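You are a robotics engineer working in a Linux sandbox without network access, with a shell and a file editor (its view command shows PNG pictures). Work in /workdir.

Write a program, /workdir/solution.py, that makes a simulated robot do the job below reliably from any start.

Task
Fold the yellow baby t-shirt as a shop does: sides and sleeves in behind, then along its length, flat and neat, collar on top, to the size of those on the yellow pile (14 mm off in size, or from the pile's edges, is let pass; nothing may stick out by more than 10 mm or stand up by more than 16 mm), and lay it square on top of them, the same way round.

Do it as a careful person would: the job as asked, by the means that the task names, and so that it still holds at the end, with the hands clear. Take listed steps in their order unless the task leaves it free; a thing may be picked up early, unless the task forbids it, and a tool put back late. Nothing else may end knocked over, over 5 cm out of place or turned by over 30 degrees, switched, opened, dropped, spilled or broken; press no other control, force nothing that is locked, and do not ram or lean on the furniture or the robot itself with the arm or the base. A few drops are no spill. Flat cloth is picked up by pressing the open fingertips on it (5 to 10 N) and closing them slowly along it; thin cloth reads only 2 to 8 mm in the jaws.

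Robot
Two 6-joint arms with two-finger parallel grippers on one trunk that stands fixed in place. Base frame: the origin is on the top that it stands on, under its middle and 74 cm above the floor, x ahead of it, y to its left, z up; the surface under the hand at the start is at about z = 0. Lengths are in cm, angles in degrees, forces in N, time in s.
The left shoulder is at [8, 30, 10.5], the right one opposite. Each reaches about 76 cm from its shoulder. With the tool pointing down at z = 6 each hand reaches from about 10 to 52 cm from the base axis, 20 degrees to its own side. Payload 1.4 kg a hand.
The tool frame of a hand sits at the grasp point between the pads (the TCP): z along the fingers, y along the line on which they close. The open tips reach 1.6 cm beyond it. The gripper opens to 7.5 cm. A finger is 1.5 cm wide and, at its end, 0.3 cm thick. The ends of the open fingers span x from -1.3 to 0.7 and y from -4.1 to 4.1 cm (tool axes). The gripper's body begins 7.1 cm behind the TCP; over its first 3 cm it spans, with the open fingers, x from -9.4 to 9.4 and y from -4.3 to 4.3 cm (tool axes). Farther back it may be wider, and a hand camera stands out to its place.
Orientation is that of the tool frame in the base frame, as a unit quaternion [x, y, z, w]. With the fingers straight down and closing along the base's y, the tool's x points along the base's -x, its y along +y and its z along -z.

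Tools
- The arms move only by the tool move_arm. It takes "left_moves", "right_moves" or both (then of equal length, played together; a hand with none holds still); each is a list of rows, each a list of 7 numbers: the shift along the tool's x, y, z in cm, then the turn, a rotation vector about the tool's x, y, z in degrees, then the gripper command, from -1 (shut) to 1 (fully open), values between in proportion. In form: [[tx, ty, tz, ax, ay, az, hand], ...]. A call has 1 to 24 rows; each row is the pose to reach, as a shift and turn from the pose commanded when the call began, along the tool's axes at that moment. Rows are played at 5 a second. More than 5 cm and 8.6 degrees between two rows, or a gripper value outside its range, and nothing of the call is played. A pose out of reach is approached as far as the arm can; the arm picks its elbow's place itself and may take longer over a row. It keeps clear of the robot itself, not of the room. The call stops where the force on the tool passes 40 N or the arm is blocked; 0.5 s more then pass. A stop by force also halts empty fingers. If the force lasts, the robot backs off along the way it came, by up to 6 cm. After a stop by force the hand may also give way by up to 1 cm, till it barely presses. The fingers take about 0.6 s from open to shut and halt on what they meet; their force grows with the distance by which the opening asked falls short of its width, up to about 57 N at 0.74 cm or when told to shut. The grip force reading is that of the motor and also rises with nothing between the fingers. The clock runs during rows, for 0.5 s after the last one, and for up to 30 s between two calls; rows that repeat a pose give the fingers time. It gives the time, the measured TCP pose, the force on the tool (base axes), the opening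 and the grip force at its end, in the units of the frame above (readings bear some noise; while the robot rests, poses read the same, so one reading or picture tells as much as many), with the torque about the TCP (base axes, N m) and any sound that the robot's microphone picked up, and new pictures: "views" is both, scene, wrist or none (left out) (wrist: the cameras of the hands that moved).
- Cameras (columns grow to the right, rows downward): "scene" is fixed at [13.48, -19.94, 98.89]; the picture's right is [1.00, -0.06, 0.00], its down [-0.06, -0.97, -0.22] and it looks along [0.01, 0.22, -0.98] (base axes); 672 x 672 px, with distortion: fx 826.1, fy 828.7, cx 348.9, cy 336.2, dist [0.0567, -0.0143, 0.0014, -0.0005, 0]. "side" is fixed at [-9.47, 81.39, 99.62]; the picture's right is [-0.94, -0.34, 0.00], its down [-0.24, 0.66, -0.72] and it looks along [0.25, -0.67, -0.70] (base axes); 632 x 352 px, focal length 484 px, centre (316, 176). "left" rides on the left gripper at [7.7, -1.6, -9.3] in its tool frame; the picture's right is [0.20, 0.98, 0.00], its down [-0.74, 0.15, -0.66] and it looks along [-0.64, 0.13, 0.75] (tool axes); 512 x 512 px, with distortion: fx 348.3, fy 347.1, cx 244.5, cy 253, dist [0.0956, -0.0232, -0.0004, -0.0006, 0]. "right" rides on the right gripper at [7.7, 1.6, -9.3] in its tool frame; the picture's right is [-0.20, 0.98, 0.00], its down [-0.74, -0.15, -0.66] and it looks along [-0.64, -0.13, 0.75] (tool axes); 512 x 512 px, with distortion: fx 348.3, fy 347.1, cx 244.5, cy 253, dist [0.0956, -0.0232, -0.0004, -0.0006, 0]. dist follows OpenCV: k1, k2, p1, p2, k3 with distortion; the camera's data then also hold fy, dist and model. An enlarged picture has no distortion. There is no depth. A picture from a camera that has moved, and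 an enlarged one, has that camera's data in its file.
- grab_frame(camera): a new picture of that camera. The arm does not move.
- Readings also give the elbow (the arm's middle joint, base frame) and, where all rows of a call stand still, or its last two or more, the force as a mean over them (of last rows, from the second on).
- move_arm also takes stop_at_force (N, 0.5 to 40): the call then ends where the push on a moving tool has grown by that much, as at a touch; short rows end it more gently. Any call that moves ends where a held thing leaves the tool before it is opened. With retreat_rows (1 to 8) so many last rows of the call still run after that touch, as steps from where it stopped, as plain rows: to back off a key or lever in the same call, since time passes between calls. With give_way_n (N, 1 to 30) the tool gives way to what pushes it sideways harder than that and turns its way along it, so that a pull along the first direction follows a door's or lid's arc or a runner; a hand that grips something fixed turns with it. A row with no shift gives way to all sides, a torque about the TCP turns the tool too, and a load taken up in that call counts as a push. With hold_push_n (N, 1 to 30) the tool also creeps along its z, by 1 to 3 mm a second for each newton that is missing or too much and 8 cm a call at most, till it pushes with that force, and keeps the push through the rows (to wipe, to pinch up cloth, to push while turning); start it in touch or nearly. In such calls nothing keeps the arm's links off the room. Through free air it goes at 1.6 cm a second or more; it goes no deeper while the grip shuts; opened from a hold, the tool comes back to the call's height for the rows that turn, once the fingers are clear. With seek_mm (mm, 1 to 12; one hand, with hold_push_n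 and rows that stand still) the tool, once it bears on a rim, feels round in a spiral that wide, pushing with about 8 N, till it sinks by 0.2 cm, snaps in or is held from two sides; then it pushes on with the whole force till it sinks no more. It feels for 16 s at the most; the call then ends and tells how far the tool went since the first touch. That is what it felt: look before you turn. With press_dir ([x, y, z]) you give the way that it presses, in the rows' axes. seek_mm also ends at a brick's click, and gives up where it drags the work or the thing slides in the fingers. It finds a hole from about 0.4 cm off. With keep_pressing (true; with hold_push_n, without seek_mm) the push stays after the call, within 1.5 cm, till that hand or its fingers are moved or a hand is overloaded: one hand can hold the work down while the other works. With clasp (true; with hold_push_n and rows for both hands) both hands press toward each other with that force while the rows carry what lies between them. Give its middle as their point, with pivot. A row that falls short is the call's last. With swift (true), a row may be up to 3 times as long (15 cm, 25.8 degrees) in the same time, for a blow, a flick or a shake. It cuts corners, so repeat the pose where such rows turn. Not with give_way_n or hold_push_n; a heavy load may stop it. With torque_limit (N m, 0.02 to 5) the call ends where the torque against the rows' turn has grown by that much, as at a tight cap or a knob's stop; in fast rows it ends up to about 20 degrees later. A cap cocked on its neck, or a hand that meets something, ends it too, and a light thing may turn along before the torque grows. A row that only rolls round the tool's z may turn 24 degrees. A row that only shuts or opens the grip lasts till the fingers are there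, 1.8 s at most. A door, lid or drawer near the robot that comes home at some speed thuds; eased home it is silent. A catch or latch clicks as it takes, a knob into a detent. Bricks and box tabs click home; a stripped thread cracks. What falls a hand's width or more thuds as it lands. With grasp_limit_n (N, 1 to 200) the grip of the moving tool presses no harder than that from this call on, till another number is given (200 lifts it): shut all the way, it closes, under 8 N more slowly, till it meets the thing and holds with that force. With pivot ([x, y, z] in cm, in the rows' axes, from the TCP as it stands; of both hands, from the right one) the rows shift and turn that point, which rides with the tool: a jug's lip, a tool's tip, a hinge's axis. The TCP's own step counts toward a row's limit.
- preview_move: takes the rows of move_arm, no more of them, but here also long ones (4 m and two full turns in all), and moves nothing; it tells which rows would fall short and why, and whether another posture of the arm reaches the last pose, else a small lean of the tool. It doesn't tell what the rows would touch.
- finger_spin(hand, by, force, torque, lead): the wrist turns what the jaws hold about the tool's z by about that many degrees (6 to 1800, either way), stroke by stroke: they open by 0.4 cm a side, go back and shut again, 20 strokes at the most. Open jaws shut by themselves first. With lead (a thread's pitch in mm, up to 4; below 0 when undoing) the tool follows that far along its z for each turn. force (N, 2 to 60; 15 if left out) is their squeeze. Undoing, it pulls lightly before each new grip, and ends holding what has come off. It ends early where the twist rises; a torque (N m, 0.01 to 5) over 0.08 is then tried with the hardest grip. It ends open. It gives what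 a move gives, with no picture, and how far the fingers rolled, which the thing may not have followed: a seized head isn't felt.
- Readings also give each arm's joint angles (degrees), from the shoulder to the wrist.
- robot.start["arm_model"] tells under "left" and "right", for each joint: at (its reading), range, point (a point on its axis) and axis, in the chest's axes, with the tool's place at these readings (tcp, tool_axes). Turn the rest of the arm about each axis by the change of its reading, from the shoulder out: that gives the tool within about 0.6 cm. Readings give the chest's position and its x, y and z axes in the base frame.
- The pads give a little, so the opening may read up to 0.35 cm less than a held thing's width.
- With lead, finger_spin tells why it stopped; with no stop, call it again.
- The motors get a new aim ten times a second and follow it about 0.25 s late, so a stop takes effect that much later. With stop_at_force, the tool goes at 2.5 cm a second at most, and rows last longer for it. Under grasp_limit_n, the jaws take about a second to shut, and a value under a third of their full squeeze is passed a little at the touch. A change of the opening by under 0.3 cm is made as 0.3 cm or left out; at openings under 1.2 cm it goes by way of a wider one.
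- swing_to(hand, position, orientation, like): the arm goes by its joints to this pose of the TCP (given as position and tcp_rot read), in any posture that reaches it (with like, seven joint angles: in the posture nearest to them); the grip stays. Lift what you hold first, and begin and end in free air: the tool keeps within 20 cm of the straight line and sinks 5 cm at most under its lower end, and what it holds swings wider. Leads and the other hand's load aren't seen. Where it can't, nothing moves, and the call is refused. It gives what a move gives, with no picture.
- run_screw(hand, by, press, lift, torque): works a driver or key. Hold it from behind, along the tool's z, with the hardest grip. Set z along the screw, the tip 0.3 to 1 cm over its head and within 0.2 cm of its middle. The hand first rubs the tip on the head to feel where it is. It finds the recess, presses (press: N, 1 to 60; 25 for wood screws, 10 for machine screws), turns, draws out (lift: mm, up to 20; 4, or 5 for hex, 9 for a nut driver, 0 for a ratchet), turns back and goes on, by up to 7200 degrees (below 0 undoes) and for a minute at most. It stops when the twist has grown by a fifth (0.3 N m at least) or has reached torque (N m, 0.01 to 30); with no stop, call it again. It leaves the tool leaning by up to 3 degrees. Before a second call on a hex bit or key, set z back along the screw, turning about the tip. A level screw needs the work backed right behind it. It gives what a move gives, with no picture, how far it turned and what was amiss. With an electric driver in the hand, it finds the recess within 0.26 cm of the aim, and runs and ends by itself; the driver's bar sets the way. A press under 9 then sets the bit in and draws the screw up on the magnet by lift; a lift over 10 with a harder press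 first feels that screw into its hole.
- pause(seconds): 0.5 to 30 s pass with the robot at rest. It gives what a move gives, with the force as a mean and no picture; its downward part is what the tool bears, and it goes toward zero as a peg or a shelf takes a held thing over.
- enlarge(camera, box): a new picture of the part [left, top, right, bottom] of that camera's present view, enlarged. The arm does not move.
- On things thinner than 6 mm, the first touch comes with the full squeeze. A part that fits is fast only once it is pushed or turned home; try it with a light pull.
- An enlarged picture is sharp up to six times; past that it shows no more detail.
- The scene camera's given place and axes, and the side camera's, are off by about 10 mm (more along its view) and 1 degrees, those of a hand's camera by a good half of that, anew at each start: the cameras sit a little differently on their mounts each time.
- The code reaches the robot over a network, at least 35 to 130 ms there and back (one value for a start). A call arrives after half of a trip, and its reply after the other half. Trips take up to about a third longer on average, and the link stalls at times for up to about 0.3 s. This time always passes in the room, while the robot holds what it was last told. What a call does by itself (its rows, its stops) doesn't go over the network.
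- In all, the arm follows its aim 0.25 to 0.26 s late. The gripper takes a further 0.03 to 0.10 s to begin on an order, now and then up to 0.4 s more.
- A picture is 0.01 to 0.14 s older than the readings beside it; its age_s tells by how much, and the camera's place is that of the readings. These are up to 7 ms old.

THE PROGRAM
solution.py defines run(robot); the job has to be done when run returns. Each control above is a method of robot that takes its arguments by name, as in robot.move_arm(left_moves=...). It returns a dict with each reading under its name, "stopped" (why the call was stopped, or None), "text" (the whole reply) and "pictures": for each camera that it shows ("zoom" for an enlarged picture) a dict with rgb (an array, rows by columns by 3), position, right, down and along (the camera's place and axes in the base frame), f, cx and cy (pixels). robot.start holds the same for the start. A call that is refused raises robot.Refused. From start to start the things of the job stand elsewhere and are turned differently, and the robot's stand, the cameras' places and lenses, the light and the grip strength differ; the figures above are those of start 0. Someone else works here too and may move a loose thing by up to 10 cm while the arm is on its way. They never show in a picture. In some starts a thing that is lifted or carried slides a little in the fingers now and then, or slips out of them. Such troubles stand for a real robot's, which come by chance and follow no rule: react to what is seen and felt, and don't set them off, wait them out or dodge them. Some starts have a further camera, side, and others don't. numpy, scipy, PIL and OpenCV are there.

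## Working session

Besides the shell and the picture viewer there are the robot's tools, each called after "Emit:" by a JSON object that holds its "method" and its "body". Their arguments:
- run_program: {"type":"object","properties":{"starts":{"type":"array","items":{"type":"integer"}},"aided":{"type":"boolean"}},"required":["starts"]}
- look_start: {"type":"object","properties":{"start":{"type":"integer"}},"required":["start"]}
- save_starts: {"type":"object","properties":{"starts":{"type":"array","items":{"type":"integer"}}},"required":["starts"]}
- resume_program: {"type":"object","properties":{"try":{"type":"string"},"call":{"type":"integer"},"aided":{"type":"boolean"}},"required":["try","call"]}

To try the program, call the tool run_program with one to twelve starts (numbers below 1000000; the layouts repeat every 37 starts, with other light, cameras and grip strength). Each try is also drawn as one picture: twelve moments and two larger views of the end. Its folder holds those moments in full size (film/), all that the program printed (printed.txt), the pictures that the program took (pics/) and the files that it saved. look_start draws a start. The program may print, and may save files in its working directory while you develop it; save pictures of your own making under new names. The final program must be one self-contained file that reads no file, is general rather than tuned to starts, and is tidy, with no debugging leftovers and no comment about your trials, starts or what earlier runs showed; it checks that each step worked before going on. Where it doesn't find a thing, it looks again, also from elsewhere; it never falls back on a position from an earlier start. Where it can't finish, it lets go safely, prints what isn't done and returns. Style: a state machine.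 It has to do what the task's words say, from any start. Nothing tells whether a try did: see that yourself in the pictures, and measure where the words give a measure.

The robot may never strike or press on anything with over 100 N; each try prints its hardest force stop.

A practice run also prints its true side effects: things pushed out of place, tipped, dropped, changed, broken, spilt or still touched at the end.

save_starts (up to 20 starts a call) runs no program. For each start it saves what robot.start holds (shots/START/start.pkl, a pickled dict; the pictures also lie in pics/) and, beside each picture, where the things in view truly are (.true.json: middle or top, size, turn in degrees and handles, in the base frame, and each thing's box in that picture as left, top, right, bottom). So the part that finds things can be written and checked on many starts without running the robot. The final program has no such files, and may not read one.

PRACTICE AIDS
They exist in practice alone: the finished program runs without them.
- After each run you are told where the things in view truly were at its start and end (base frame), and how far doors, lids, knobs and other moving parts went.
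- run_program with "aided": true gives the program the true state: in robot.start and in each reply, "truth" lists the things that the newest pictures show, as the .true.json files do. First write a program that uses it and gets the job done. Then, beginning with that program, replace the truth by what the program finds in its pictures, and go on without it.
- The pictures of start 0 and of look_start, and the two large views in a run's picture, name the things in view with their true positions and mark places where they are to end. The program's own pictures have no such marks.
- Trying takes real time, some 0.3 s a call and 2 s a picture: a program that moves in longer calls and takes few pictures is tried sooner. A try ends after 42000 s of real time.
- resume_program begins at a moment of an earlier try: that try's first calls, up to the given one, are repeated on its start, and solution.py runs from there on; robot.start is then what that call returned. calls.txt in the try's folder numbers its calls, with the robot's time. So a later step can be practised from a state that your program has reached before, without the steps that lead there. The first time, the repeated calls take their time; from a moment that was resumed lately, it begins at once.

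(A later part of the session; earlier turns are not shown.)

```bash
cd /workdir && ls && wc -l src/*.py dev/*.py && cat src/job.py
```

```text
dev
pics
runs
shots
solution.py
src
start0
tmp
   166 src/hands.py
   322 src/job.py
   391 src/motion.py
   405 src/vision.py
    15 dev/draw.py
   127 dev/e.py
     5 dev/ed.py
    13 dev/fake.py
    31 dev/g.py
    13 dev/grid.py
    72 dev/h.py
    75 dev/j.py
     9 dev/last.py
   129 dev/lib.py
   190 dev/mot.py
   305 dev/p.py
     9 dev/row.py
     7 dev/st.py
    78 dev/steps.py
    13 dev/sum.py
    20 dev/tv.py
    18 dev/x.py
  2413 total
from hands import *

# ---------------------------------------------------------------- the job

SHIRT_LENGTH = 33.8
FLAT = Pattern(("hem", (0, 0), (12.5, 0)), ("side", (12.5, 0), (12.9, 19.7)), ("sleeve", (12.9, 19.7), (16.3, 19.3)),
               ("sleeve", (16.3, 19.3), (20.1, 25.2)), ("sleeve", (20.1, 25.2), (13.2, 29.6)),
               ("shoulder", (13.2, 29.6), (6.2, 32.1)), ("collar", (6.2, 32.1), (4.4, SHIRT_LENGTH)),
               ("collar", (4.4, SHIRT_LENGTH), (0, 32.8)))
BODY_ONLY = Pattern(("hem", (0, 0), (12.5, 0)), ("side", (12.5, 0), (12.8, 14)))
STRIP = Pattern(("hem", (0, 0), (8, 0)), ("side", (8, 0), (8, 31)), ("shoulder", (8, 31), (6.2, 32.1)),
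                ("collar", (6.2, 32.1), (4.4, SHIRT_LENGTH)), ("collar", (4.4, SHIRT_LENGTH), (0, 32.8)))
FOLDED = Pattern(("crease", (0, -8.3), (6.5, -8.1)), ("side", (6.9, -7.4), (7.8, 5.6)),
                 ("shoulder", (7.6, 5.9), (4.4, 8.3)), ("neck", (4.4, 8.3), (0, 7.3)))
PRINT_PLACE = (.6, -4.4)
PACKET_HEIGHT = 2
SIDE_CREASE, HALF_WIDTH, COLLAR_PART = 9.2, 8, 17.4
NEAR = np.arange(-30, 31, 10)
PATS = [(across * (-1) ** row, along) for row, along in enumerate((0, -3.3, -6.3, 3, 5.5)) for across in (2.7, -2.7)]
HEM_PATH = ((26, 22, HOLD, 16), (34, 37, LOOSE, 16), (34, 36.9, LOOSE, .2), (42, 37, LOOSE, 8), (42, 36.9, LOOSE, .1),
            (32, 29.5, LOOSE, 8), (21, 19, HOLD, 8), (11, 9, HOLD, 12), (4, 3.2, HOLD, 12))
SIDE_PATS = [(6.8, along) for along in (17, 22, 27)] + [(0, 27), (0, 23)] + [(-6.8, along) for along in (27, 22, 17)]
STATION, BESIDE_PILE = np.array([28, 22]), np.array([30, -5])
SEARCH_PLACES = [(x, y) for x in (22, 40) for y in (0, 22, -22)]


def folded_shirt(shapes):
    """The frame of a shop-folded shirt on top of a pile, and the share of its outline that shows."""
    found = [(0, None)]
    for shape in shapes[:3]:
        shape = shape.top()
        duck = shape.print_frame()
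        if duck is None or shape.area > 340:
            continue
        for turn in (0, 90, 180, 270):
            frame = FOLDED.fit(shape, duck.angle + turn + np.arange(-40, 41, 10))
            share = FOLDED.share(shape, frame, within=.9)
            if distance(frame.local(duck.origin), PRINT_PLACE) < 2 and share > .75:
                found.append((share * np.mean(~look_up(shape.hidden, frame.point(*FOLDED.points.T))), frame))
    return max(found, key=lambda f: f[0])[::-1]


def reach_across(frame):
    """Half the extent of a pile along y."""
    return np.abs([frame.left[1], frame.up[1]]) @ PILE_HALF


class Job(Hands):
    """Each state looks, acts and returns the next state; None ends the job."""

    def __init__(self, robot):
        super().__init__(robot)
        self.home = self.place = self.edge = self.shape = self.frame = None
        self.open_sides = []

    # -------- finding things

    def find_pile(self, just_moved=False):
        """Look for the pile from above, and with the hands' cameras if too little of it shows."""
        self.park()
        shapes = Map([self.scene()], self.pile_top - .4).shapes()
        frame, shown = folded_shirt(shapes)
        if shown < .7:
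            blobs = [s.centre for s in shapes if abs(s.centre[1]) > 15]
            guesses = [f.origin for f in (frame, self.pile) if f] + sorted(blobs, key=lambda b: -abs(b[1]))[:1]
            frame = self.search_pile(guesses + [np.array([25, y]) for y in (48, -48, 32, -32)])
        if self.home is None:
            self.home = frame
        elif not just_moved and distance(frame.origin, self.pile.origin) > 3:
            self.home = Frame(self.home.origin + frame.origin - self.pile.origin,
                              self.home.angle + frame.angle - self.pile.angle)
        self.pile = frame

    def search_pile(self, guesses):
        for point in guesses:
            for _ in range(3):
                shapes = Map([self.overlook(point)], self.pile_top - .4).shapes()
                frame, _ = folded_shirt(shapes)
                near = [s.centre for s in shapes if distance(s.centre, point) < 20]
                if frame and distance(frame.origin, point) < 3.5:
                    return frame
                if not near:
                    break
                point = frame.origin if frame else near[0]
        raise Trouble("the pile is not found")

    def find_shirt(self, height=CLOTH_HEIGHT):
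        """Look from above, and with the hands' cameras wherever the shirt goes out of that picture."""
        self.park()
        table = Map([self.scene().blank(self.pile, PILE_HALF + 1.2, PILE_HEIGHT)], height)
        looked = [self.pile.origin]
        while len(looked) < 6:
            shape = next(iter(table.shapes()), None)
            places = SEARCH_PLACES if shape is None else (shape.outline + 3 * shape.outward)[~shape.seen]
            places = np.array([p for p in places if p[0] > 12 and min(distance(p, q) for q in looked) > 11])
            if len(places) < (1 if shape is None else 8):
                break
            near = np.linalg.norm(places[:, None] - places, axis=-1) < 10
            looked.append(places[near[np.argmax(near.sum(1))]].mean(0))
            view = self.overlook(looked[-1]).blank(self.pile, PILE_HALF + 2, PILE_HEIGHT)
            table.add(view if shape is None else register(view, at(looked[-1], 0), shape, 22, 3)[0])
        if not table.shapes():
            raise Trouble("the shirt is not found")
        return table.shapes()[0]

    def move_pile(self, target, turn=0):
        """Slide the whole pile, by a way that keeps clear of the arms' feet, and look where it has got to."""
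        pile, self.pile = self.pile, None
        inner, outer = sorted((pile.origin, target), key=lambda point: point[0])
        corner = [np.array([outer[0], inner[1]])] if inner[0] < 23 < outer[0] and abs(inner[1]) > 35 else []
        try:
            self.drag([pile.origin, *corner, target], PILE_HEIGHT + (-1 if self.pile_top == PILE_HEIGHT else .1), turn)
        finally:
            self.pile = Frame(target, pile.angle)
        self.find_pile(just_moved=True)

    # -------- states

    def survey(self):
        """Find the pile and choose where the shirt is to lie face down, making room for its sleeves."""
        self.find_pile()
        side = np.sign(self.pile.origin[1])
        room = abs(self.pile.origin[1]) - reach_across(self.pile)
        if room < 20.5:
            self.move_pile(self.pile.origin + [0, side * (23 - room)])
            return self.survey
        self.park()
        self.edge = min(Map([self.scene()], 0).far_edge(), 50)
        self.place = Frame((np.clip(self.edge - SHIRT_LENGTH - 2, 8, 10), side * min(room - 24, 0)), 0)
        return self.look_over

    def look_over(self):
        """Tell whether the shirt lies flat on its face, or with its hem straight and free, or neither."""
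        shape = self.shape = self.find_shirt()
        face_up = shape.print_frame() is not None
        frame = self.frame = FLAT.fit(shape, NEAR, ("hem", "side", "shoulder", "collar"))
        shares = [FLAT.share(shape, frame, (edge,), sign, 1.5) for edge in ("hem", "side", "shoulder", "collar")
                  for sign in (1, -1)]
        sleeves = [shape.reach(frame, sign, 15, 32) for sign in (1, -1)]
        if shape.area > 700: self.log("NOTE flat", round(min(shares), 1), np.round(sleeves, 1), round(shape.area))
        if not face_up and min(shares) > .6 and min(sleeves) > 17.8:
            self.open_sides = sorted(HANDS, key=lambda h: sleeves[HANDS.index(h)])
            return self.fold_side
        frame = self.frame = BODY_ONLY.fit(shape, 180 + NEAR)
        corners = shape.gaps(frame.point(np.array([12.2, -12.2]), np.zeros(2)))
        if shape.area > 420: self.log("NOTE rect", round(BODY_ONLY.share(shape, frame), 2), corners.round(1))
        if shape.area > 420 and BODY_ONLY.share(shape, frame) > .9 and corners.max() < 1.3:
            return self.turn_over
        return self.spread

    def spread(self):
        """Lift the shirt by its cuffs and lay it out face up, hem away from the robot, its collar part under it."""
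        shape, middle = self.shape, np.array([27, self.place.origin[1]])
        front = shape.print_frame() or Frame(shape.centre, 180)
        cuffs, grips, paths = dict(zip(HANDS, shape.both_cuffs(front)[::-1])), {}, {}
        askew = wrap(90 - bearing(cuffs["left"][1] - cuffs["right"][1]))
        for hand, (_, corner, end, side) in cuffs.items():
            grip = grips[hand] = Grip(corner + 1.3 * end, side, 2.2)
            y, stop = middle[1] + 18.2 * SIDE[hand], min(self.edge, 45) - 23
            top, turn = np.array([stop + 14, y]), wrap(-90 * SIDE[hand] - grip.jaws)
            jaws = grip.jaws + turn
            paths[hand] = grip.approach() + [
                Stop(at(grip.held, 5), grip.jaws, HOLD), Stop(at((grip.held + top) / 2, 15), jaws - turn / 2, LOOSE),
                Stop(at(top, 31), jaws, LOOSE), Stop((stop + 28, y, 30), jaws, LOOSE, speed=14),
                Stop((stop + 28, y, 29.9), jaws, LOOSE, speed=.2),
                Stop((stop + 13.8, y, 13), jaws, HOLD, speed=14), Stop((stop + 2.5, y, 3), jaws, HOLD, speed=14),
                Stop((stop, y, 1.3), jaws, HOLD, (0, -15 * SIDE[hand]), speed=12)]
            paths[hand] += leaving(paths[hand][-1], np.array([0, SIDE[hand]]))
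        plan = self.plan(paths) if abs(askew) < 35 else None
        if plan is None or plan.clash > -.3 or plan.cost > 100:
            self.drag([shape.centre, middle], 0, np.clip(1.15 * askew, -130, 130))
        else:
            self.let_go(self.take(paths, grips, shape), 2.5)
        return self.look_over

    def turn_over(self):
        """Lift the shirt by its hem and lay it face down, drawing it toward the robot."""
        shape, body, grips, paths = self.shape, self.frame, {}, {}
        hem = np.array([shape.edge(body.point(across, 6), -body.up) for across in np.arange(-13, 13.1, .2)])
        straight = hem[np.abs(body.local(hem)[:, 1]) < .8]
        for hand in HANDS:
            end = straight[np.argmax(SIDE[hand] * straight[:, 1])] - 1.3 * body.side(hand) * body.left
            grips[hand] = Grip(shape.edge(end + 3 * body.up, -body.up), body.up)
        half = distance(grips["left"].point, grips["right"].point) / 2 + 1.3
        for hand, grip in grips.items():
            across, jaws = SIDE[hand] * half, grip.jaws + wrap(-body.angle, 180)
            paths[hand] = grip.approach() + [Stop(at(grip.held + body.up, 7), grip.jaws, HOLD, speed=16)] + [
                Stop(at(self.place.point(across, along), height), jaws, firm, speed=speed)
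                for along, height, firm, speed in HEM_PATH]
            paths[hand].append(Stop(at(self.place.point(across - .3 * SIDE[hand], 1), 1.2), jaws, HOLD, (10, 0), 10))
            paths[hand] += leaving(paths[hand][-1], -self.place.up)
        self.let_go(self.take(paths, grips, shape))
        return self.look_over

    def flip(self, hand, point, crease, rise, ahead=0, swing=0):
        """Take a point of a side's edge and lay it over a crease along the shirt."""
        frame = self.frame
        grip, (across, along) = Grip(point, -SIDE[hand] * frame.left), frame.local(point)
        target = frame.point(2 * SIDE[hand] * crease - across, along + ahead)
        way = unit(target - point)
        path = grip.approach() + arc(point + .8 * way, target - .8 * way, grip.jaws, rise, 1, swing * frame.up, 15)
        self.let_go(self.take({hand: path + leaving(path[-1], way)}, {hand: grip}, self.shape))

    def fold_side(self):
        """Fold one side and its sleeve onto the back, by the cuff."""
        hand, crease = self.open_sides[0], SIDE_CREASE
        if len(self.open_sides) == 1:
            crease += np.clip(HALF_WIDTH - self.shape.reach(self.frame, -SIDE[hand], 16, 28), -1, 1)
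        self.flip(hand, self.shape.farthest(SIDE[hand] * self.frame.left), crease, 1.1, ahead=2.2, swing=-3.3)
        self.open_sides.pop(0)
        return self.check_sides

    def check_sides(self):
        """Measure how far the folded sides reach."""
        shape = self.shape = self.find_shirt(.7)
        if self.open_sides:
            self.frame = FLAT.fit(shape, NEAR, ("hem", "side", "shoulder", "collar"), SIDE[self.open_sides[0]])
        else:
            self.frame = STRIP.fit(shape, NEAR)
        for hand in set(HANDS) - set(self.open_sides):
            self.log("NOTE", hand[0], np.round([shape.reach(self.frame, SIDE[hand], a, a + 5) for a in (0, 8, 16, 21, 26)], 1))
        return self.fold_side if self.open_sides else self.press_sides

    def press_sides(self):
        """Pat the side folds and the sleeves down, so that they keep their place."""
        self.dab(self.frame, SIDE_PATS, 0, 2.6)
        return self.fold_length

    def fold_length(self):
        """Take both shoulders and lay the collar half over the hem half."""
        shape = self.shape = self.find_shirt(.7)
        strip = STRIP.fit(shape, NEAR)
        top = strip.local(shape.outline)[:, 1].max()
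        levels = top - np.arange(3, 6, .2)
        widths = np.array([[shape.reach(strip, sign, level - .2, level + .2) - shape.reach(strip, sign, top - 9, top - 7)
                            for sign in (1, -1)] for level in levels])
        along = levels[np.argmax(np.r_[widths[:-1].min(1) > -.8, True])] - .8
        self.log("NOTE grip", round(top - along, 1))
        grips, paths = side_grips(shape, strip, along, 2.6, 4), {}
        for hand, grip in grips.items():
            inward = -SIDE[hand] * strip.left
            end = grip.shut - (2 * (along - top + COLLAR_PART) - .8) * strip.up
            paths[hand] = grip.approach(3.5) + [Stop(at(grip.shut, 1), grip.jaws, STEADY, 35 * inward, speed=9)]
            paths[hand] += arc(grip.shut, end, bearing(inward), .6, 2.2, lean=55 * inward, roll=-180 * SIDE[hand])
            paths[hand] += leaving(paths[hand][-1], -2 * inward)
        self.let_go(self.take(paths, grips, shape, thin=False))
        self.frame = strip.shifted(0, top - COLLAR_PART - PILE_HALF[1], 180)
        return self.press

    def find_packet(self):
        """The frame in the middle of the folded shirt, and its half sizes."""
        shape = self.shape = self.find_shirt(PACKET_HEIGHT - .5)
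        frame = FOLDED.fit(shape, self.frame.angle + np.arange(-40, 41, 10))
        outline = frame.local(shape.outline)
        low, high = outline.min(0), outline.max(0)
        self.frame = frame.shifted(*(low + high) / 2)
        self.log("NOTE K", (high - low).round(1), round(self.frame.angle))
        return self.frame, (high - low) / 2

    def press(self):
        """Pat the folds down."""
        packet, _ = self.find_packet()
        self.dab(packet, PATS, 0, WIDE)
        return self.turn_packet

    def turn_packet(self):
        """Slide the folded shirt to where both hands can take it, its collar toward the same end as the pile's."""
        packet, _ = self.find_packet()
        goal = Frame(BESIDE_PILE * [1, np.sign(self.home.origin[1])], self.pile.angle - wrap(self.pile.angle, 180))
        turn = wrap(goal.angle - packet.angle)
        if abs(turn) < 20 and distance(packet.origin, goal.origin) < 3:
            return self.fetch_pile
        turn = np.clip(1.1 * turn, -110, 110)
        self.drag([packet.origin, goal.origin], .2, turn)
        self.frame = Frame(goal.origin, packet.angle + turn)
        return self.turn_packet

    def fetch_pile(self):
        """Slide the pile to where both hands reach it."""
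        self.find_pile()
        station = STATION * [1, np.sign(self.home.origin[1])]
        if distance(self.pile.origin, station) < 2.5:
            return self.stack
        self.move_pile(station)
        return self.fetch_pile

    def stack(self):
        """Lift the folded shirt by both sides and lay it on the pile."""
        packet, _ = self.find_packet()
        pile, turn = self.pile, wrap(self.pile.angle - packet.angle)
        between = Frame((packet.origin + pile.origin) / 2, packet.angle + turn / 2)
        grips, paths = side_grips(self.shape, packet, 1, 2.8, 5), {}
        for hand, grip in grips.items():
            across, along = packet.local(grip.shut)
            paths[hand] = grip.approach(3.8) + [
                Stop(at(frame.point(across, along + ahead), height), grip.jaws + wrap(frame.angle - packet.angle), firm,
                     -np.sign(across) * lean * frame.left, speed)
                for frame, ahead, height, lean, firm, speed in (
                    (packet, 0, 3, 20, STEADY, 8), (packet, 0, 10, 35, HOLD, 12), (between, 1, 14, 35, LOOSE, 14),
                    (pile, 2, 14, 35, LOOSE, 12), (pile, 2, 12, 35, HOLD, 4), (pile, 0, PILE_HEIGHT + 1.6, 35, HOLD, 6))]
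            paths[hand] += leaving(paths[hand][-1], 1.5 * np.sign(across) * pile.left)
        self.let_go(self.take(paths, grips, self.shape, thin=False), 3.5)
        self.pile_top = PILE_HEIGHT + PACKET_HEIGHT
        return self.check_stack

    def check_stack(self):
        self.park()
        return self.smooth

    def smooth(self):
        """Pat down what the fingers have raised."""
        self.dab(self.pile, PATS, PILE_HEIGHT, WIDE)
        return self.put_back

    def put_back(self):
        """Slide the pile back to its place."""
        turn = wrap(self.home.angle - self.pile.angle)
        if distance(self.pile.origin, self.home.origin) < 2 and abs(turn) < 15:
            self.park()
            return None
        self.move_pile(self.home.origin, turn)
        return self.put_back
```

```bash
cd /workdir && cat src/hands.py && cat dev/j.py
```

```text
from vision import *

# ---------------------------------------------------------------- handling cloth

STEADY = (1, 1, 1)
EMPTY = .1
HOVER, PRESS = 2.2, -.8
WIDE = 7.5
PARK = np.array([15, 50, 14])
DIAMOND = np.array([[1, 0, 0], [0, 1, 0], [-1, 0, 0], [0, -1, 0]])


class Grip:
    """Where a hand takes the cloth: a point on its edge, the way into it, and how deep."""

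    def __init__(self, point, inward, bite=2, opening=4, floor=0):
        self.point, self.inward, self.opening, self.floor = np.array(point), np.array(inward), opening, floor
        self.jaws, self.sweep = bearing(inward), self.inward * opening / 4
        self.held = self.point + self.inward * bite
        self.shut = self.held - self.sweep

    def approach(self, hover=HOVER):
        """Stops high above the cloth, twice just over it for a look and a correction, and pressing on it."""
        over = Stop(at(self.shut, self.floor + hover), self.jaws, TOUCH, speed=14)
        return [Stop(at(self.shut, self.floor + 8), self.jaws), over, over,
                Stop(at(self.shut, self.floor + PRESS), self.jaws, TOUCH, speed=6)]


def arc(start, end, jaws, rise, rest, swing=0, tilt=0, lean=0, roll=0):
    """Stops that carry a held edge over in a bow."""
    middle, way, radius = (start + end) / 2, unit(end - start), distance(start, end) / 2
    return [Stop(at(middle - way * radius * np.cos(np.pi * share) + swing * np.sin(np.pi * share),
                    .4 + (rest - .4) * share + rise * radius * np.sin(np.pi * share)),
                 jaws + roll * share, STEADY, lean - way * tilt * share, speed=14) for share in (.2, .4, .6, .8, 1)]


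def leaving(stop, way):
    """Two stops that lead opened fingers off the cloth."""
    return [Stop(stop.tip + at(way, .3 * np.linalg.norm(way)), stop.jaws, STEADY, stop.lean, speed=10),
            Stop(stop.tip + at(1.7 * way, 6), stop.jaws, HOLD, .7 * stop.lean)]


def side_grips(shape, frame, along, bite, opening):
    """Grips on both side edges, turned a little so that the wrists keep clear of each other."""
    return {h: Grip(shape.edge(frame.point(0, along), frame.side(h) * frame.left),
                    heading(bearing(-frame.side(h) * frame.left) + 12 * SIDE[h]), bite, opening) for h in HANDS}


class Hands(Motion):
    """Looking, pinching and pressing."""

    def __init__(self, robot):
        super().__init__(robot)
        self.calibration = Calibration(robot.start["pictures"]["scene"])
        self.mount = {h: np.zeros(3) for h in HANDS}

    def park(self):
        """Both arms out to their sides, clear of the scene camera's view."""
        places = {h: PARK * [1, SIDE[h], 1] for h in HANDS}
        paths = {h: [Stop(at(self.aim[h], max(self.aim[h][2], 13)), self.aim[h][3] + 90, LOOSE, self.aim[h][4:] / 2),
                     Stop(places[h])] for h in HANDS if distance(self.aim[h][:3], places[h]) > 2}
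        if paths:
            self.go(paths)

    def scene(self):
        view = self.calibration.view(self.robot.grab_frame(camera="scene")["pictures"]["scene"])
        for hand in HANDS:
            view.blank_balls(self.balls(hand, self.aim[hand])[6:], RADII[6:] + .5)
        return view

    def wrist(self, hand):
        """The view of a hand's camera after the last move, set right by the fingertips in it."""
        view = View(self.reading.get("pictures", {}).get(hand) or self.robot.grab_frame(camera=hand)["pictures"][hand])
        error = mount_error(view, np.array(self.reading[hand + "_position"]),
                            Rotation.from_quat(self.reading[hand + "_tcp_rot"]), self.opening(hand))
        if error is not None:
            self.mount[hand] = error
        return view.moved(np.r_[self.mount[hand] @ view.axes, 0, 0, 0])

    def overlook(self, point):
        """The view of the nearer hand's camera from straight above a point."""
        hand, plans = "left" if point[1] > 0 else "right", []
        for turn in (90, -90, 130, -130):
            way = heading(self.arm[hand].radial(point) + turn)
            plan = self.plan({hand: [Stop(at(point - 3 * way, 18), bearing(way) + 90, STEADY, 34 * way - 10 * heading(self.arm[hand].radial(point)))]})
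            downward = -tool_rotation(plan.nodes[hand][-1, 3:])[0].apply([-.64, 0, .75])[2]
            plans.append((plan.cost + 500 * (1 - downward), turn, plan))
        self.play(min(plans)[2], opening=WIDE, views="wrist")
        return self.wrist(hand)

    def offset(self, hand, shape):
        """How far the cloth near a hovering hand lies from where the scene picture had it."""
        view, tip = self.wrist(hand).blank(self.pile, PILE_HALF + 1.5, PILE_HEIGHT + .5), self.tip(hand)
        doubt = 2 if shape.map.view.sees(tip + DIAMOND * 4) else 3
        _, shift, fit = register(view, tip, shape, 8, doubt)
        self.log('REG', hand, shift.round(1), round(fit, 2))
        return -shift if fit > .8 and np.linalg.norm(shift) < doubt else np.zeros(2)

    def confirm(self, shape):
        """Make sure that the cloth still lies where it was seen."""
        now = Map([self.scene()], shape.map.height)
        probes = shape.outline[shape.seen], shape.outward[shape.seen]
        inside, outside = (look_up(now.labels, probes[0] + depth * probes[1]) for depth in (-1.5, 1.5))
        before = look_up(shape.map.labels, probes[0] + 1.5 * probes[1])
        if np.mean((inside == TABLE) | ((outside == CLOTH) & (before == TABLE))) > .12:
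            raise Trouble("the shirt has been moved")

    def plan_grips(self, paths, grips, pressing):
        """Plan with the hands where their jaws will shut, then set them back by the sweep until they press."""
        plan = self.plan(paths)
        for hand, grip in grips.items():
            plan.nodes[hand][1:plan.marks[pressing] + 1, :2] -= grip.sweep
        return plan

    def take(self, paths, grips, shape, thin=True):
        """Pinch at the paths' fourth stop and return the rest; thin cloth is first checked with the wrist cameras."""
        self.play(self.plan_grips(paths, grips, 3), 1, opening=max(g.opening for g in grips.values()),
                  views="wrist" if thin else "none")
        self.confirm(shape)
        shifts = {h: at(self.offset(h, shape) + self.aim[h][:2] - self.tip(h)[:2], 0) if thin else 0 for h in grips}
        plan = self.plan_grips({h: [stop.shifted(shifts[h]) for stop in paths[h][2:]] for h in grips}, grips, 1)
        self.play(plan, 1)
        self.pinch(grips)
        return plan

    def pinch(self, grips):
        """Close pressing fingers along the cloth; where they stay empty, reach a little farther in."""
        for attempt in range(3):
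            if attempt:
                self.shift({h: (0, 0, 0) for h in grips}, opening=max(g.opening for g in grips.values()))
                self.shift({h: at(.4 * g.inward - g.sweep, 3) for h, g in grips.items()}, rows=2)
                self.shift({h: at(.4 * g.inward, -3.1) for h, g in grips.items()}, rows=3)
            self.shift({h: at(g.sweep, 0) for h, g in grips.items()}, rows=2, opening=0, over=2)
            grips = {h: g for h, g in grips.items() if self.opening(h) < EMPTY}
            if not grips:
                return
        raise Trouble("the fingers do not get hold of the cloth")

    def let_go(self, plan, opening=2):
        """Carry on to the last stop but two, open the fingers there, and lead them away."""
        self.play(plan, -3)
        self.shift({h: (0, 0, 0) for h in plan.nodes}, opening=opening)
        self.play(plan)

    def drag(self, way, height, turn=0):
        """Press open fingertips on something and draw it along, with the hand and jaws' line that suit best."""
        plans, start, shares = [], way[0], np.linspace(0, 1, len(way))
        for hand in (h for h in HANDS if distance(self.arm[h].base, start) < 55):
            for jaws in self.arm[hand].radial(np.mean(way, 0)) - turn / 2 + np.array([90, 45, 0, -45]):
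                plans.append(self.plan({hand: [
                    Stop(at(start, height + 8), jaws), Stop(at(start, height + 4), jaws, TOUCH, speed=14),
                    *(Stop(at(point, height), jaws + turn * share, TOUCH, speed=8) for point, share in zip(way, shares)),
                    Stop(at(way[-1], height + 8), jaws + turn, HOLD)]}))
        if not plans:
            raise Trouble("something lies out of reach")
        self.play(min(plans, key=lambda plan: plan.cost), opening=WIDE)

    def dab(self, frame, spots, floor, opening):
        """Press two fingertips down at each of some places given in a frame."""
        middle = frame.point(*np.mean(spots, 0))
        hand, jaws = min(HANDS, key=lambda h: abs(distance(self.arm[h].base, middle) - 30)), frame.angle + 90
        path = [Stop(at(frame.point(*spots[0]), floor + 8), jaws)]
        for spot in spots:
            path += [Stop(at(frame.point(*spot), floor + height), jaws, HOLD, speed=speed)
                     for height, speed in ((4.5, 22), (0, 10), (-.05, 1), (4.5, 22))]
        self.go({hand: path}, opening=opening)
"""dev harness round src/job.py"""
import sys,os,time,pickle,traceback; sys.path[:0]=['/workdir/src','/workdir/dev']
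from job import *
import job,hands,vision
from h import variant,startno,Proxy,A
class DJ(Job):
    def __init__(s,robot,state=None):
        s.f=open('log.txt','w',buffering=1); s.t0=time.time(); s.n=0; s.keep=[]
        if not state: Job.__init__(s,Proxy(robot)); return
        s.robot=Proxy(robot); d=pickle.load(open(state if state[0]=='/' else '/workdir/runs/'+state+'.pkl','rb')); s.robot.calls=d.pop('calls'); s.robot.truth=d.pop('truth'); s.__dict__.update(d)
    def log(s,*a): print(*a,file=s.f)
    def save(s,name):
        d={k:v for k,v in s.__dict__.items() if k not in('f','robot','t0','keep')}; d['reading']={k:v for k,v in s.reading.items() if k!='pictures'}
        pickle.dump(dict(d,calls=s.robot.calls,truth=s.robot.truth),open(name+'.pkl','wb'))
    def plan(s,paths):
        t=time.process_time(); p=super().plan(paths); s.last=p; return p
    def play(s,plan,*a,**k):
        if plan.done==0: s.log(f'  plan cost={plan.cost:.0f} clash={plan.clash:.1f}')
        super().play(plan,*a,**k)
    def send(s,nodes,**k):
        try: super().send(nodes,**k)
        finally:
            s.log(f"  #{s.robot.calls} t={s.reading['time_s']:.0f} w={time.time()-s.t0:.0f}",*[f"|{h[0]} {s.tip(h).round(1)} d={(s.tip(h)-s.aim[h][:3]).round(1)} {s.aim[h][3:].round()} o={s.opening(h)} f={s.reading[h+'_force'][2]}" for h in nodes])
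    def rejoined(s,nodes): s.log('DETOUR',[l[:150] for l in s.reading['text'].split('\n') if 'reach' in l]); return super().rejoined(nodes)
    def pinch(s,grips):
        c=s.robot.calls
        try: super().pinch(grips)
        finally: s.log('PINCH calls',s.robot.calls-c,*[(h[0],s.opening(h)) for h in grips])
    def offset(s,h,shape):
        o=super().offset(h,shape); s.log('OFFSET',h,o.round(2)); return o*getattr(s,'trust',1)
    def things(s): t=s.robot.truth; return [] if not t else t['things'] if isinstance(t,dict) else t
    def find_pile(s,**k):
        super().find_pile(**k); P=[x for x in s.things() if x['name'].startswith('folded')]; s.log('PILE',s.pile.origin.round(1),round(s.pile.angle%360),*[(x['centre'],x['yaw']+90) for x in P if x['centre'][2]>4])
    def find_shirt(s,*a,**k):
        sh=super().find_shirt(*a,**k); s.n+=1; v=sh.map.view; c=s.place.point(0,17) if s.place else sh.centre; s.picture(f'p{s.n:02d}',v,Frame(*((c,0) if sh.area>400 or not s.open_sides==[] or s.shape is None or sh.map.height<1 else (sh.centre,0))),26 if sh.map.height<1 else 15,sh.map.height,sh)
        x=[x for x in s.things() if x['name'].startswith('yellow baby')]; s.log('SHIRT',s.n,round(sh.area),*[f"top={t['top_z']} z={t['centre'][2]} open={t['lies_open']}" for t in x]); return sh
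    def picture(s,name,v,F,half,z,sh=None,n=420):
        U,L=np.meshgrid(np.linspace(half,-half,n),np.linspace(half,-half,n),indexing='ij'); im=cv2.remap(v.rgb,v.pixels(np.dstack([F.point(L,U),np.full(U.shape,z)])).astype(np.float32),None,cv2.INTER_CUBIC)
        if sh is not None:
            for l in ((half-F.local(sh.outline[::4]))*n/2/half).astype(int): cv2.circle(im,tuple(int(x) for x in l),0,(255,0,0),-1)
        cv2.imwrite(name+'.jpg',im[...,::-1])
    def stacked(s,name):
        s.park(); s.n+=1; s.picture(f'p{s.n:02d}',s.scene(),Frame(s.pile.origin,0),15,7.6)
        T=s.things(); x=[x for x in T if x['name'].startswith('yellow baby')]; P=[p for p in T if p['name'].startswith('folded') and p['centre'][2]>4]
        s.log('STACK',name,x,P)
    def check_stack(s): s.stacked('laid'); s.side(f's{s.n:02d}',at(s.pile.origin,5),14); return super().check_stack()
    def put_back(s):
        s.stacked('back'); s.side(f's{s.n:02d}',at(s.pile.origin,5),14); return super().put_back()
    def recal(s): s.park(); s.calibration=Calibration(s.robot.grab_frame(camera='scene')['pictures']['scene'])
    def side(s,name,c,half=25):
        try: v=View(s.robot.grab_frame(camera='side')['pictures']['side'])
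        except Exception: return
        m=v.pixels(A(c,float)); r=min(170,half*v.lens[0,0]/distance(c,v.position)); m=np.clip(m,r,A(v.rgb.shape[1::-1])-r)
        cv2.imwrite(name+'.jpg',cv2.resize(s.robot.enlarge(camera='side',box=[int(x) for x in(*(m-r),*(m+r))])['pictures']['zoom']['rgb'],(500,500))[...,::-1])
    def drive(s,first='survey',until=None,limit=30):
        state=getattr(s,first); errs=0
        for k in range(limit):
            name=state.__name__; s.log('STATE',name,'call',s.robot.calls); s.save(f'{name}_{s.robot.calls}')
            if name==until: break
            try: state=state()
            except Trouble as e:
                s.log('TROUBLE',e); print('TROUBLE',name,str(e)[:80]); errs+=1
                if errs>2: break
                try: s.shift({h:(0,0,0) for h in HANDS},opening=4)
                except Trouble: pass
            if state is None: break
    watch=None
    def let_go(s,plan,*a,**k):
        for i in (s.watch or ()):
            if i<len(plan.marks)-3:
                s.play(plan,i); c=np.mean([s.tip(h) for h in plan.nodes],0); s.n+=1; s.side(f'p{s.n:02d}',[c[0],c[1],c[2]/2],22)
        super().let_go(plan,*a,**k)
    def rest(s):
        try: s.go({h:[Stop((40,30*SIDE[h],16),90,HOLD,(0,0))] for h in HANDS})
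        except Trouble: pass
```

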